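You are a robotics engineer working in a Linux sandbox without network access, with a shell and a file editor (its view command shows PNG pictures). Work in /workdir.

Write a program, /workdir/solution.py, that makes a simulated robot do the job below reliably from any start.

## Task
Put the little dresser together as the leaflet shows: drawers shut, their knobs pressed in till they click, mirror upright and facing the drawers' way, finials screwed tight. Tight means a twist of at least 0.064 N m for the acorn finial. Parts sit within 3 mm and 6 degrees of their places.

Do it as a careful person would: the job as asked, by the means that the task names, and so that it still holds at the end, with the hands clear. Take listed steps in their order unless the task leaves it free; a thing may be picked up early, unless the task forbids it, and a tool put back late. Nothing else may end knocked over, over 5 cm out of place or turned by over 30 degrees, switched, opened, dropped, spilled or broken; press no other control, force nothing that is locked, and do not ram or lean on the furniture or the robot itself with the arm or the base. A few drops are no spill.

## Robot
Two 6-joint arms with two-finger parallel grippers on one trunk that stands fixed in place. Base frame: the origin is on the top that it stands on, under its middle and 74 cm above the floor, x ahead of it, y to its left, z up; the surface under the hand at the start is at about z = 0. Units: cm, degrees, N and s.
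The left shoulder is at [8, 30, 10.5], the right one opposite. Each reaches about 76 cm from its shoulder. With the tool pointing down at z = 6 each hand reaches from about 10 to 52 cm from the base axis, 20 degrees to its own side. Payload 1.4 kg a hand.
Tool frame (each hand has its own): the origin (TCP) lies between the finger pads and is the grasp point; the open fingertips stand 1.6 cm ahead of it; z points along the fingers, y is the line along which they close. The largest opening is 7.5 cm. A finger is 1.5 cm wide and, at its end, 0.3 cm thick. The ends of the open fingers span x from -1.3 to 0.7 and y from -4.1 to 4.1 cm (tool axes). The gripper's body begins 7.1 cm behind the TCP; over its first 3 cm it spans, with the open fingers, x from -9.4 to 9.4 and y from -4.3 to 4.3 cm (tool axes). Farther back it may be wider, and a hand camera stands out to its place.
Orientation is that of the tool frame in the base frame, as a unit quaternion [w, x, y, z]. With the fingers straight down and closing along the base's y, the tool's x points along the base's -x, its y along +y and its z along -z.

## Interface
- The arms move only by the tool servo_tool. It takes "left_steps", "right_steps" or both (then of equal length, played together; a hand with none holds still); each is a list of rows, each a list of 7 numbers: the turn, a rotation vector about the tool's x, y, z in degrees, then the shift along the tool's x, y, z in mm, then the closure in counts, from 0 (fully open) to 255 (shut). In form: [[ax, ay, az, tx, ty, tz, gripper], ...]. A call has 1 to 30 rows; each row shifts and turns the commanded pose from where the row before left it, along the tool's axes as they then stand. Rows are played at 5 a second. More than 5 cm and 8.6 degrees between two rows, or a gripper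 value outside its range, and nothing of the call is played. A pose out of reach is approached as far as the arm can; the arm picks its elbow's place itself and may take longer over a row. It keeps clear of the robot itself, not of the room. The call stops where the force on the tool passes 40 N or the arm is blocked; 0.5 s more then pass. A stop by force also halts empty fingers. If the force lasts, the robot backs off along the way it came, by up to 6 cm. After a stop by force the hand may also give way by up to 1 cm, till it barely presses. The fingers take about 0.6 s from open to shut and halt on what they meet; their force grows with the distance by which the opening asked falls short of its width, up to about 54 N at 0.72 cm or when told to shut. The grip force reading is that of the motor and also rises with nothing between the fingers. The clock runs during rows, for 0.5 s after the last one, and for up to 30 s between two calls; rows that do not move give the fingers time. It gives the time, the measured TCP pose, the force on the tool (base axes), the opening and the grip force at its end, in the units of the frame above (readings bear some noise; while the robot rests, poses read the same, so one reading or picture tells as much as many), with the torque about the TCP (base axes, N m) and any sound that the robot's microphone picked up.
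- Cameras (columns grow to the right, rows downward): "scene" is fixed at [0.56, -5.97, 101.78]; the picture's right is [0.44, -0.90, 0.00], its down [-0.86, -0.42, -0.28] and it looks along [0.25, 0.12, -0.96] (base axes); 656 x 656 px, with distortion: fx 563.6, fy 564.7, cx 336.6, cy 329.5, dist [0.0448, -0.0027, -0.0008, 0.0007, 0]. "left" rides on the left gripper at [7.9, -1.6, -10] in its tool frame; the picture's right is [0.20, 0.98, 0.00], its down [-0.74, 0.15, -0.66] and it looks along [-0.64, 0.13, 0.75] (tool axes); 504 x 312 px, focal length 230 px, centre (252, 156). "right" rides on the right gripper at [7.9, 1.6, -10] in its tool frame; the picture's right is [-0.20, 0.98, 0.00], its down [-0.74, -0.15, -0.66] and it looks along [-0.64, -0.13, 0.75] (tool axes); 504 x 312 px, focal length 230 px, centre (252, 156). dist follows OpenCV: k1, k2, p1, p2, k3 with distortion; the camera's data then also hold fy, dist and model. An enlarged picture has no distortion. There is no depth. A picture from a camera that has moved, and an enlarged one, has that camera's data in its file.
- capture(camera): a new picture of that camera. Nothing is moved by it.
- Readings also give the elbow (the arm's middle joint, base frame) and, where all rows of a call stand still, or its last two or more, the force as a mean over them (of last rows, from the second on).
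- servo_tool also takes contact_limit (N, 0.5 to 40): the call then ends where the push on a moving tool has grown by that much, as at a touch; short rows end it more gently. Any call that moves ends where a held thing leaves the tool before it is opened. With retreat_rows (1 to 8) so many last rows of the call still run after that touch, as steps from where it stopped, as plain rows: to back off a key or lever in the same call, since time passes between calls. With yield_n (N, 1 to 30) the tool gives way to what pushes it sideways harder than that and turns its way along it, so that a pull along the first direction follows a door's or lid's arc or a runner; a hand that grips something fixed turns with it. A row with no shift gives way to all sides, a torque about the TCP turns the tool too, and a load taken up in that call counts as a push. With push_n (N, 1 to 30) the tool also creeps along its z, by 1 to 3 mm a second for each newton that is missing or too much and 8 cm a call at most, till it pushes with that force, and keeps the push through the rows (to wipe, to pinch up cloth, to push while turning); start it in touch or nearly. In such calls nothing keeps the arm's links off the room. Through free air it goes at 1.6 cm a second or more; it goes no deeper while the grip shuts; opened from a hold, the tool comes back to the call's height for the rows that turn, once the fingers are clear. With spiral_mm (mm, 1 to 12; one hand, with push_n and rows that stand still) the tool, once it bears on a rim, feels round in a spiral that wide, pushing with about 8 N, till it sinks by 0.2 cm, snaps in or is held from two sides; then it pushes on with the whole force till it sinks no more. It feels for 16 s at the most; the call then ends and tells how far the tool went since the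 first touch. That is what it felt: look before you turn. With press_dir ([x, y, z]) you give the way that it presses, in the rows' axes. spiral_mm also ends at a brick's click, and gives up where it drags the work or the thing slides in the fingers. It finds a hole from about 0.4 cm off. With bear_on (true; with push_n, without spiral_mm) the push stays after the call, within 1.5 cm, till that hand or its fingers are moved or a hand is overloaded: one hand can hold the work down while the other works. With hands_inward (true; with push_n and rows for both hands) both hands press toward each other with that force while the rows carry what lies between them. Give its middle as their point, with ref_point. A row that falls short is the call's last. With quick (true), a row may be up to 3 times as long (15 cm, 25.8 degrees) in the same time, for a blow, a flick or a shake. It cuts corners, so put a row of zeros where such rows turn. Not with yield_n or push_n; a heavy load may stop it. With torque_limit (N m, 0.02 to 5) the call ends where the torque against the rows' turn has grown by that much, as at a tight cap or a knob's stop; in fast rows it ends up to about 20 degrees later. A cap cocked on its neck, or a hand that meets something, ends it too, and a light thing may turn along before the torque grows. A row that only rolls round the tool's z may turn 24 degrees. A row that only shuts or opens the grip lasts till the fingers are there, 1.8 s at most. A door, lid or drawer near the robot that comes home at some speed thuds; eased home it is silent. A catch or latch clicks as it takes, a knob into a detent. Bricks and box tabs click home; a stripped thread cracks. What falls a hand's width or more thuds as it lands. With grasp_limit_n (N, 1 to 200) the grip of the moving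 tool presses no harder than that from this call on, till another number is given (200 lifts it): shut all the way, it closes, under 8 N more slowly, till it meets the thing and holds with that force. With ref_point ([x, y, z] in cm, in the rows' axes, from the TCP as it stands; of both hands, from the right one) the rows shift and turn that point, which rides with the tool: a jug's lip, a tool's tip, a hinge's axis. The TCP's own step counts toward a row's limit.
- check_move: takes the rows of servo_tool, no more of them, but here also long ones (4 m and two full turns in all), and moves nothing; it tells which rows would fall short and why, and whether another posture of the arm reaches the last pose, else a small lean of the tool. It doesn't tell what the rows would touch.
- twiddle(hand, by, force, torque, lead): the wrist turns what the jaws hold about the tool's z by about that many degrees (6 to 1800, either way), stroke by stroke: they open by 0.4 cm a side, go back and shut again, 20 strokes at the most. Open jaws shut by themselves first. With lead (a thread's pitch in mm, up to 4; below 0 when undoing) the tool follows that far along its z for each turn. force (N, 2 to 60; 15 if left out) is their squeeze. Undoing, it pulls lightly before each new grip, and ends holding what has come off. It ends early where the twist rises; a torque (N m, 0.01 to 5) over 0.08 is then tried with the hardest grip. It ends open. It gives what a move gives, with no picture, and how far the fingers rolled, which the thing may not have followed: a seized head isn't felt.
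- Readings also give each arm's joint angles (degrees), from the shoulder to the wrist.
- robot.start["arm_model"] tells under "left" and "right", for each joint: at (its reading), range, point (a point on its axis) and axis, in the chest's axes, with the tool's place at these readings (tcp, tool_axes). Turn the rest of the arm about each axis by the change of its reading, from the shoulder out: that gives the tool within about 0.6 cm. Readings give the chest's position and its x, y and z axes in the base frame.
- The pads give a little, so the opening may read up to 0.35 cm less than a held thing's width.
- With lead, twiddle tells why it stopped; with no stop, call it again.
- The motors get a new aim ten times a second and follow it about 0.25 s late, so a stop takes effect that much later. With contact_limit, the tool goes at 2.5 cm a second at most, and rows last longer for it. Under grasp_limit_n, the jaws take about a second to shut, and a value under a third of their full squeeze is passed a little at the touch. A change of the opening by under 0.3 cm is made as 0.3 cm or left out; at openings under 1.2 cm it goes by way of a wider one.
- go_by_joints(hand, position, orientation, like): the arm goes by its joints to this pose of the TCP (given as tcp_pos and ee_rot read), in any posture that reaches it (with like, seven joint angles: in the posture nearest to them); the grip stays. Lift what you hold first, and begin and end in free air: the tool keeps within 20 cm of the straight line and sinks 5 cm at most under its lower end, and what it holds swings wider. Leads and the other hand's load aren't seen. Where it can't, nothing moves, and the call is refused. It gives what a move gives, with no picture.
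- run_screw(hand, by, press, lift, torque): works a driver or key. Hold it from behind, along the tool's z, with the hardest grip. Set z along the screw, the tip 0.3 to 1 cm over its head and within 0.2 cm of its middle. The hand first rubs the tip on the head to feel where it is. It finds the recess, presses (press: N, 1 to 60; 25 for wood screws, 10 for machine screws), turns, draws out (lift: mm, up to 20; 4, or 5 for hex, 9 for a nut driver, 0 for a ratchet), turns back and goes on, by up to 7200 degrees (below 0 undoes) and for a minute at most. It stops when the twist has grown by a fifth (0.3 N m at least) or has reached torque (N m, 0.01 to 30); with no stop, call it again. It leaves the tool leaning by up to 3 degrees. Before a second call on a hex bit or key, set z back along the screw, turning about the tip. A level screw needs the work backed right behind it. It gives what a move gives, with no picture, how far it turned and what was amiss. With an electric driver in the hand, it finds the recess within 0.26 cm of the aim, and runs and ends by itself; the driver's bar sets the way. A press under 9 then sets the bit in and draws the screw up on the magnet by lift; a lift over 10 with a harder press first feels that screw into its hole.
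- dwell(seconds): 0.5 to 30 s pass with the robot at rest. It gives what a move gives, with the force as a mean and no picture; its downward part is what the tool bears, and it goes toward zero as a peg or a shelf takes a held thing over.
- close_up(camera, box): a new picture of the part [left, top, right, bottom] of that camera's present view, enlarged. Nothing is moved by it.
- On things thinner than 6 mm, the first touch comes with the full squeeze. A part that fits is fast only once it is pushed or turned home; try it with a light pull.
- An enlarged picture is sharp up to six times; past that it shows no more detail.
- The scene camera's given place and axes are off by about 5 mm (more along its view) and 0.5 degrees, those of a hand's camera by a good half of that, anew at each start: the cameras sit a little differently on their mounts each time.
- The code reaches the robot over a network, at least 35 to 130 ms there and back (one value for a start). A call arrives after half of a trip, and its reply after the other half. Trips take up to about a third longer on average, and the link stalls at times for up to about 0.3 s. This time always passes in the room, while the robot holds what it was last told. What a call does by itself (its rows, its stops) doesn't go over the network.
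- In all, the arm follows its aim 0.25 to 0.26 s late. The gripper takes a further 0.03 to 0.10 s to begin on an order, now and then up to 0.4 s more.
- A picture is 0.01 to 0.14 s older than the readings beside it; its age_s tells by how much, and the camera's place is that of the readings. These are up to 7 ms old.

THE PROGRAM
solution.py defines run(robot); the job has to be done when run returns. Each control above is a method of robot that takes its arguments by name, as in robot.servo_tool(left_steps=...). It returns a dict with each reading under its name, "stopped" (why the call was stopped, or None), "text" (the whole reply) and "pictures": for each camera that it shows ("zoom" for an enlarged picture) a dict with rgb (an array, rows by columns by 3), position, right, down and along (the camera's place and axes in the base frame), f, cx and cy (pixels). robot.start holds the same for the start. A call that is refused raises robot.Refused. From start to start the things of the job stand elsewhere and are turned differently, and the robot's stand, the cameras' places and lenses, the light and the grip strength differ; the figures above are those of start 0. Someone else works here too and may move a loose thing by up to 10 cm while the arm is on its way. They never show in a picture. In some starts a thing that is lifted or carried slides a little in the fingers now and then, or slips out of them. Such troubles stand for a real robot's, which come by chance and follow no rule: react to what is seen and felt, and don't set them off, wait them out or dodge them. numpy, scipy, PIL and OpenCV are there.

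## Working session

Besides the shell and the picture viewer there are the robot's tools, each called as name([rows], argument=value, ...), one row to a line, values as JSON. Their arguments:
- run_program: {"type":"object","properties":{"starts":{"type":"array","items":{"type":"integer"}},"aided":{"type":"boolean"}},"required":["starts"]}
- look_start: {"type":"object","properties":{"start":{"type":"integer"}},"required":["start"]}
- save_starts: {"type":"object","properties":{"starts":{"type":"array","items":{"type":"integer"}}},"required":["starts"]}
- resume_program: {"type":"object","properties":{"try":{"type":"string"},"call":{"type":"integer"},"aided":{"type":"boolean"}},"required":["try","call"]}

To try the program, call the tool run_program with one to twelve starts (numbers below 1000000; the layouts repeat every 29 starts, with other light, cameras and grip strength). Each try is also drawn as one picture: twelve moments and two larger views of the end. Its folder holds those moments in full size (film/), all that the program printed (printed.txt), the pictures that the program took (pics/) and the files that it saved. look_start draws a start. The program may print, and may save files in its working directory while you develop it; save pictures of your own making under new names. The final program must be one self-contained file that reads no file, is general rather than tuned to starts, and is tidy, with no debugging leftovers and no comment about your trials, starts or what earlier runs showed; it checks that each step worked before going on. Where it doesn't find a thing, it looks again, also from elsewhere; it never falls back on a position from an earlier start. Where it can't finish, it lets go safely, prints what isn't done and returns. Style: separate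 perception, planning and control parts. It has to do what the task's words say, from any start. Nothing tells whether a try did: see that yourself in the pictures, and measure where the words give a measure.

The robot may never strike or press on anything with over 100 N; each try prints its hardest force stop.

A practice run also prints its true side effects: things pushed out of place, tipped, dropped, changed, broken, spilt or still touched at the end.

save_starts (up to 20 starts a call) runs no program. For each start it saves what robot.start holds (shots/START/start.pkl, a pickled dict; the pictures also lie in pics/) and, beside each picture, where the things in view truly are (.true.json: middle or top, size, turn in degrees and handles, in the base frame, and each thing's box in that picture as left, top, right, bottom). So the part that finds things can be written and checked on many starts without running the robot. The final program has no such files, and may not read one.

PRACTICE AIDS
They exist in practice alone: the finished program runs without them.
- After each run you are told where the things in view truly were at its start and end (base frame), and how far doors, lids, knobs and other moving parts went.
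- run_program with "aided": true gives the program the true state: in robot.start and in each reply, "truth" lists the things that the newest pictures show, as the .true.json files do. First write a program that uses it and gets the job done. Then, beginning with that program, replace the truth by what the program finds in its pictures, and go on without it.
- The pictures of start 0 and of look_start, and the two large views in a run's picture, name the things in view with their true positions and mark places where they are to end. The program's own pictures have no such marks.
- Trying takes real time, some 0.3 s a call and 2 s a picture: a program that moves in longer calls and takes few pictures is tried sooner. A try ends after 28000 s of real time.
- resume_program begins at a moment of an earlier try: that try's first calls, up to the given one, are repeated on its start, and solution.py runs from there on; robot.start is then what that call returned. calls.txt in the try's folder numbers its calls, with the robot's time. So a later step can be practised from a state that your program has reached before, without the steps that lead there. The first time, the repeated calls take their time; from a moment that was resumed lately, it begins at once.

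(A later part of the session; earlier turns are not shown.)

```bash
cd /workdir; cat dev/harness.py
```

```text
# ---------------------------------------------------------------- development harness
import json, sys, pickle, io, base64, time, traceback, zlib
np.set_printoptions(precision=2, suppress=True, linewidth=200)
KINDS = {k.name: k for k in (BOARD, CHEST, DRAWER, KNOB, RAIL, POST, MIRROR, FINIAL)}
DEV = dict(calls=0, pics=0, t=0.0, n=0, log=open('log.txt', 'w') if 'OFFLINE' not in globals() else None, cpu=time.process_time())
CLASSES = {c.__name__: c for c in list(globals().values()) if isinstance(c, type) and c.__module__ == Job.__module__}

def log(*a, show=False):
    s = '[%d %.0fs] ' % (DEV['calls'], DEV['t']) + ' '.join(str(x) for x in a)
    if DEV['log']: DEV['log'].write(s + '\n'); DEV['log'].flush()
    if show or DEV.get('verbose'): print(s)

def dumps(obj, job):
    ids = {id(job.link.robot): ('robot',), id(job.bench.start): ('start',)}
    for n, k in KINDS.items(): ids[id(k)] = ('kind', n); ids[id(k.shape)] = ('shape', n)
    for n, c in CLASSES.items(): ids[id(c)] = ('class', n)
    for h in job.link.hands: ids[id(h.node.shape)] = ('fingers', h.gap)
    class P(pickle.Pickler):
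        def persistent_id(self, o): return ids.get(id(o))
    f = io.BytesIO(); P(f).dump(obj); return f.getvalue()

def loads(data, robot, start):
    class U(pickle.Unpickler):
        def persistent_load(self, p):
            return {'robot': lambda: robot, 'start': lambda: start, 'kind': lambda: KINDS[p[1]], 'shape': lambda: KINDS[p[1]].shape,
                    'class': lambda: CLASSES[p[1]], 'fingers': lambda: finger_shape(p[1])}[p[0]]()
    return U(io.BytesIO(data)).load()

View.__getstate__ = lambda self: {k: v for k, v in self.__dict__.items() if k not in ('rgb', 'looks')}
View.__copy__ = lambda self: (lambda v: (v.__dict__.update(self.__dict__), v)[1])(View.__new__(View))
def around(cls, name):
    def deco(f):
        old = getattr(cls, name); setattr(cls, name, lambda self, *a, **k: f(old, self, *a, **k))
    return deco

@around(View, '__init__')
def _(old, self, picture, *a, **k):
    old(self, picture, *a, **k); self.meta = {k: v for k, v in picture.items() if k != 'rgb'}

@around(Link, 'call')
def _(old, self, name, **k):
    r = old(self, name, **k); DEV['calls'] += 1; DEV['t'] = r.get('t', DEV['t'])
    if name in ('capture', 'close_up'):
        DEV['pics'] += 1; key = k['camera'] if name == 'capture' else 'zoom'
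        r['pictures'][key]['file'] = '%03d_%s' % (DEV['calls'], key)
        cv2.imwrite('p%s.png' % r['pictures'][key]['file'], np.ascontiguousarray(r['pictures'][key]['rgb'][..., ::-1]), [cv2.IMWRITE_PNG_COMPRESSION, 1])
    else:
        DEV['reply'] = r
        extra = [l for l in str(r.get('text', '')).split('\n') if not l.startswith(('left_', 'right_', 't:', 'chest '))]
        extra = [l for l in extra if l.strip() and 'joints allow a turn' not in l and 'stops so far' not in l]
        if extra or r.get('stopped'): log('REPLY', extra, r.get('stopped'), [a for a in r if not a.startswith(('left', 'right', 'chest')) and a not in ('t', 'text', 'stopped', 'pictures')])
    if r.get('truth'):
        if DEV['log']:
            with open('truth.txt', 'a') as f: f.write(json.dumps([DEV['calls'], DEV['t'], [[t['name'], t['centre'], t.get('yaw'), t.get('tilt')] for t in r['truth']]]) + '\n')
        DEV['truth'] = r['truth']; now = [(t['centre'], t['tilt']) for t in r['truth'] if 'arched' in t['name']]
        if now and now != DEV.get('mirror') and now[0][0][2] > 18.3 and now[0][0][2] < 19: log('TRUE mirror', now)
        DEV['mirror'] = now or DEV.get('mirror')
    return r

@around(Bench, 'measure')
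def _(old, self, views, subjects=(), *a):
    job = DEV['job']
    if DEV['log'] and DEV.get('dump', True):
        DEV['n'] += 1; open('m%04d.pkl' % DEV['calls'], 'wb').write(dumps((job, views, list(subjects)), job))
    before = [n.pose for n in list(subjects) + [h.node for h in self.link.hands]]; t = time.process_time()
    r = old(self, views, subjects, *a); fit = self.last_fit
    log('  measure', len(views), ' '.join('%s ev %.2f/%d mv %.2f/%.1f' % (p.name, *fit.evidence(p), *distance(b, p.pose)) + ('' if p in r else ' ABSENT') for p, b in zip(subjects, before)),
        'hands', ' '.join('%.2f/%.1f' % distance(b, h.pose) for b, h in zip(before[-2:], self.link.hands)), 'cpu %.1f' % (time.process_time() - t))
    return r

@around(Hand, 'aims')
def _(old, self, postures):
    slack = self.kinematics.slack(np.atleast_2d(postures))
    if slack.min() < 2.5: log('  near limit', self.side, np.atleast_2d(postures)[slack.argmin()].round(1))
    return old(self, postures)

@around(Hand, 'aim_anew')
def _(old, self, command):
    b = self.push
    try: old(self, command)
    finally: log('  AIM ANEW', self.side, b, '->', self.push)

@around(Hand, 'glide')
def _(old, self, *tools, **k):
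    q = self.posture; old(self, *tools, **k); goal = self.kinematics.solve(tools[-1])
    log('  glide', self.side, 'want', goal - q, 'left', goal - self.posture, 'err', tools[-1][:3, 3] - self.pose[:3, 3])

@around(Hand, 'press')
def _(old, self, tool, force, point, *a, **k):
    local = apply(inverse(self.pose), point); old(self, tool, force, point, *a, **k)
    log('  press', self.side, force.round(1), a, 'moved', apply(self.pose, local) - point, 'turned', np.degrees(rotvec(self.pose @ inverse(tool))).round(1))

@around(Hand, 'set_gap')
def _(old, self, gap, force=None):
    old(self, gap, force); log('  gap', self.side, gap, force, '->', self.gap, DEV['reply'].get(self.side + '_grasp_force'))

@around(Worker, 'travel')
def _(old, self, hand, goal, *a, **k):
    t = time.process_time(); old(self, hand, goal, *a, **k)
    log(' travel', hand.side, 'to', hand.pose[:3, 3], 'q', goal.round(0), 'left', goal - hand.posture, 'cpu %.1f' % (time.process_time() - t))

@around(Worker, 'take')
def _(old, self, part, choice, *a, **k):
    tool = choice.start @ choice.grip.tool
    log('take', part.name, choice.hand.side, 'z', tool[:3, 2], 'x', tool[:3, 0], 'depth', apply(inverse(choice.grip.tool), choice.grip.point)[2].round(2), 'score %.2f' % choice.score)
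    return old(self, part, choice, *a, **k)

@around(Worker, 'check')
def _(old, self, seat, *a, **k):
    try: return old(self, seat, *a, **k)
    finally: log(' check', seat.part.name, 'in %.2f tip %.2f' % (seat.depth - seat.short(), seat.depth - seat.short(seat.tip)), 'aside', seat.base.pose[:3, :3].T @ seat.aside(), 'turn', np.degrees(difference(seat.pose(), seat.part.pose)[3:]).round(1))

def run(robot):
    if globals().get('RESUME'):
        job, first, DEV['t'], start = loads(zlib.decompress(base64.b64decode(RESUME)), robot, None)
        job.bench.start = {k: dict(v, rgb=np.zeros(v['shape'], np.uint8)) for k, v in start.items()}
        DEV['calls'] = RESUME_CALL
    else:
        job, first = Job(robot), 0
    DEV['job'] = job
    job.__dict__.setdefault('dropped', []); job.__dict__.setdefault('shutting', {}); job.__dict__.setdefault('seat', None); job.__dict__.setdefault('clicked', [])
    job.planner.__dict__.setdefault('failures', [])
    if globals().get('FIRST'): first = [n.replace(' ', '') for n, _ in job.steps()].index(FIRST)
    start = {k: dict({a: b for a, b in v.items() if a != 'rgb'}, shape=v['rgb'].shape) for k, v in job.bench.start.items()}
    for k, v in job.bench.start.items(): v['file'] = '000_' + k
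    wall = time.time()
    for index, (name, step) in list(enumerate(job.steps()))[first:]:
        if DEV['log']: open('state_%s_%d.pkl' % (name.replace(' ', ''), DEV['calls']), 'wb').write(dumps((job, index, DEV['t'], start), job))
        log('==', name)
        try: job.attempt(name, step) if hasattr(job, 'attempt') else step()
        except Exception as e:
            log('FAILED', name, repr(e), show=True); log(traceback.format_exc(), show=not isinstance(e, Trouble)); break
        if name.replace(' ', '') == globals().get('LAST'):
            if DEV['log']: open('state_end_%d.pkl' % DEV['calls'], 'wb').write(dumps((job, index + 1, DEV['t'], start), job))
            break
    log('end pics', DEV['pics'], 'cpu %.0f' % (time.process_time() - DEV['cpu']), 'wall %.0f' % (time.time() - wall), show=True)

@around(Bench, 'orient')
def _(old, self, part, views):
    b = part.pose; r = old(self, part, views); log(' orient', part.name, '%.2f' % r, part.middle, part.pose[:3, 2], 'was', b[:3, 2]); return r

@around(Bench, 'find')
def _(old, self, part, views, *a, **k):
    t = time.process_time(); r = old(self, part, views, *a, **k); log(' find', part.name, r, '%.2f' % self.last_score, part.middle, 'cpu %.1f' % (time.process_time() - t)); return r

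def print(*a, _print=print, **k):
    s = ' '.join(str(x) for x in a)
    if sys.exc_info()[1] is not None and not s.startswith('['):
        tb = traceback.extract_tb(sys.exc_info()[2])
        log('TROUBLE', s, '<', ' '.join(f.name for f in tb if f.name not in ('_', '<lambda>', 'attempt')))
        if not isinstance(sys.exc_info()[1], Trouble): log(traceback.format_exc())
        s = '[%d] %s' % (DEV['calls'], s[:110])
    _print(s, **k)

@around(Bench, 'missing')
def _(old, self, parts):
    shares, ev = [], Fit.evidence
    def spy(fit, node=None):
        r = ev(fit, node)
        if len(fit.free) == 1 and fit.free[0] in parts and node is None: shares.append('%s %.2f/%d' % (fit.free[0].name[:3], *r))
        return r
    Fit.evidence = spy; t = time.process_time()
    try: r = old(self, parts)
    finally: Fit.evidence = ev
    log(' review', ' '.join(shares), 'MISSING' if r else '', [p.name for p in r], 'cpu %.1f' % (time.process_time() - t)); return r

@around(Worker, 'stroke')
def _(old, self, hand, finial, swing, squeeze):
    r = old(self, hand, finial, swing, squeeze); log(' stroke', len(swing), squeeze, r and round(r, 3), 'short %.2f' % (finial.local[2, 3] - 14.45)); return r

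@around(Job, 'mirror_lean')
def _(old, self):
    r = old(self); log(' lean %.1f' % r, [(t['centre'], t['tilt']) for t in DEV.get('truth') or [] if 'arched' in t['name']]); return r
```

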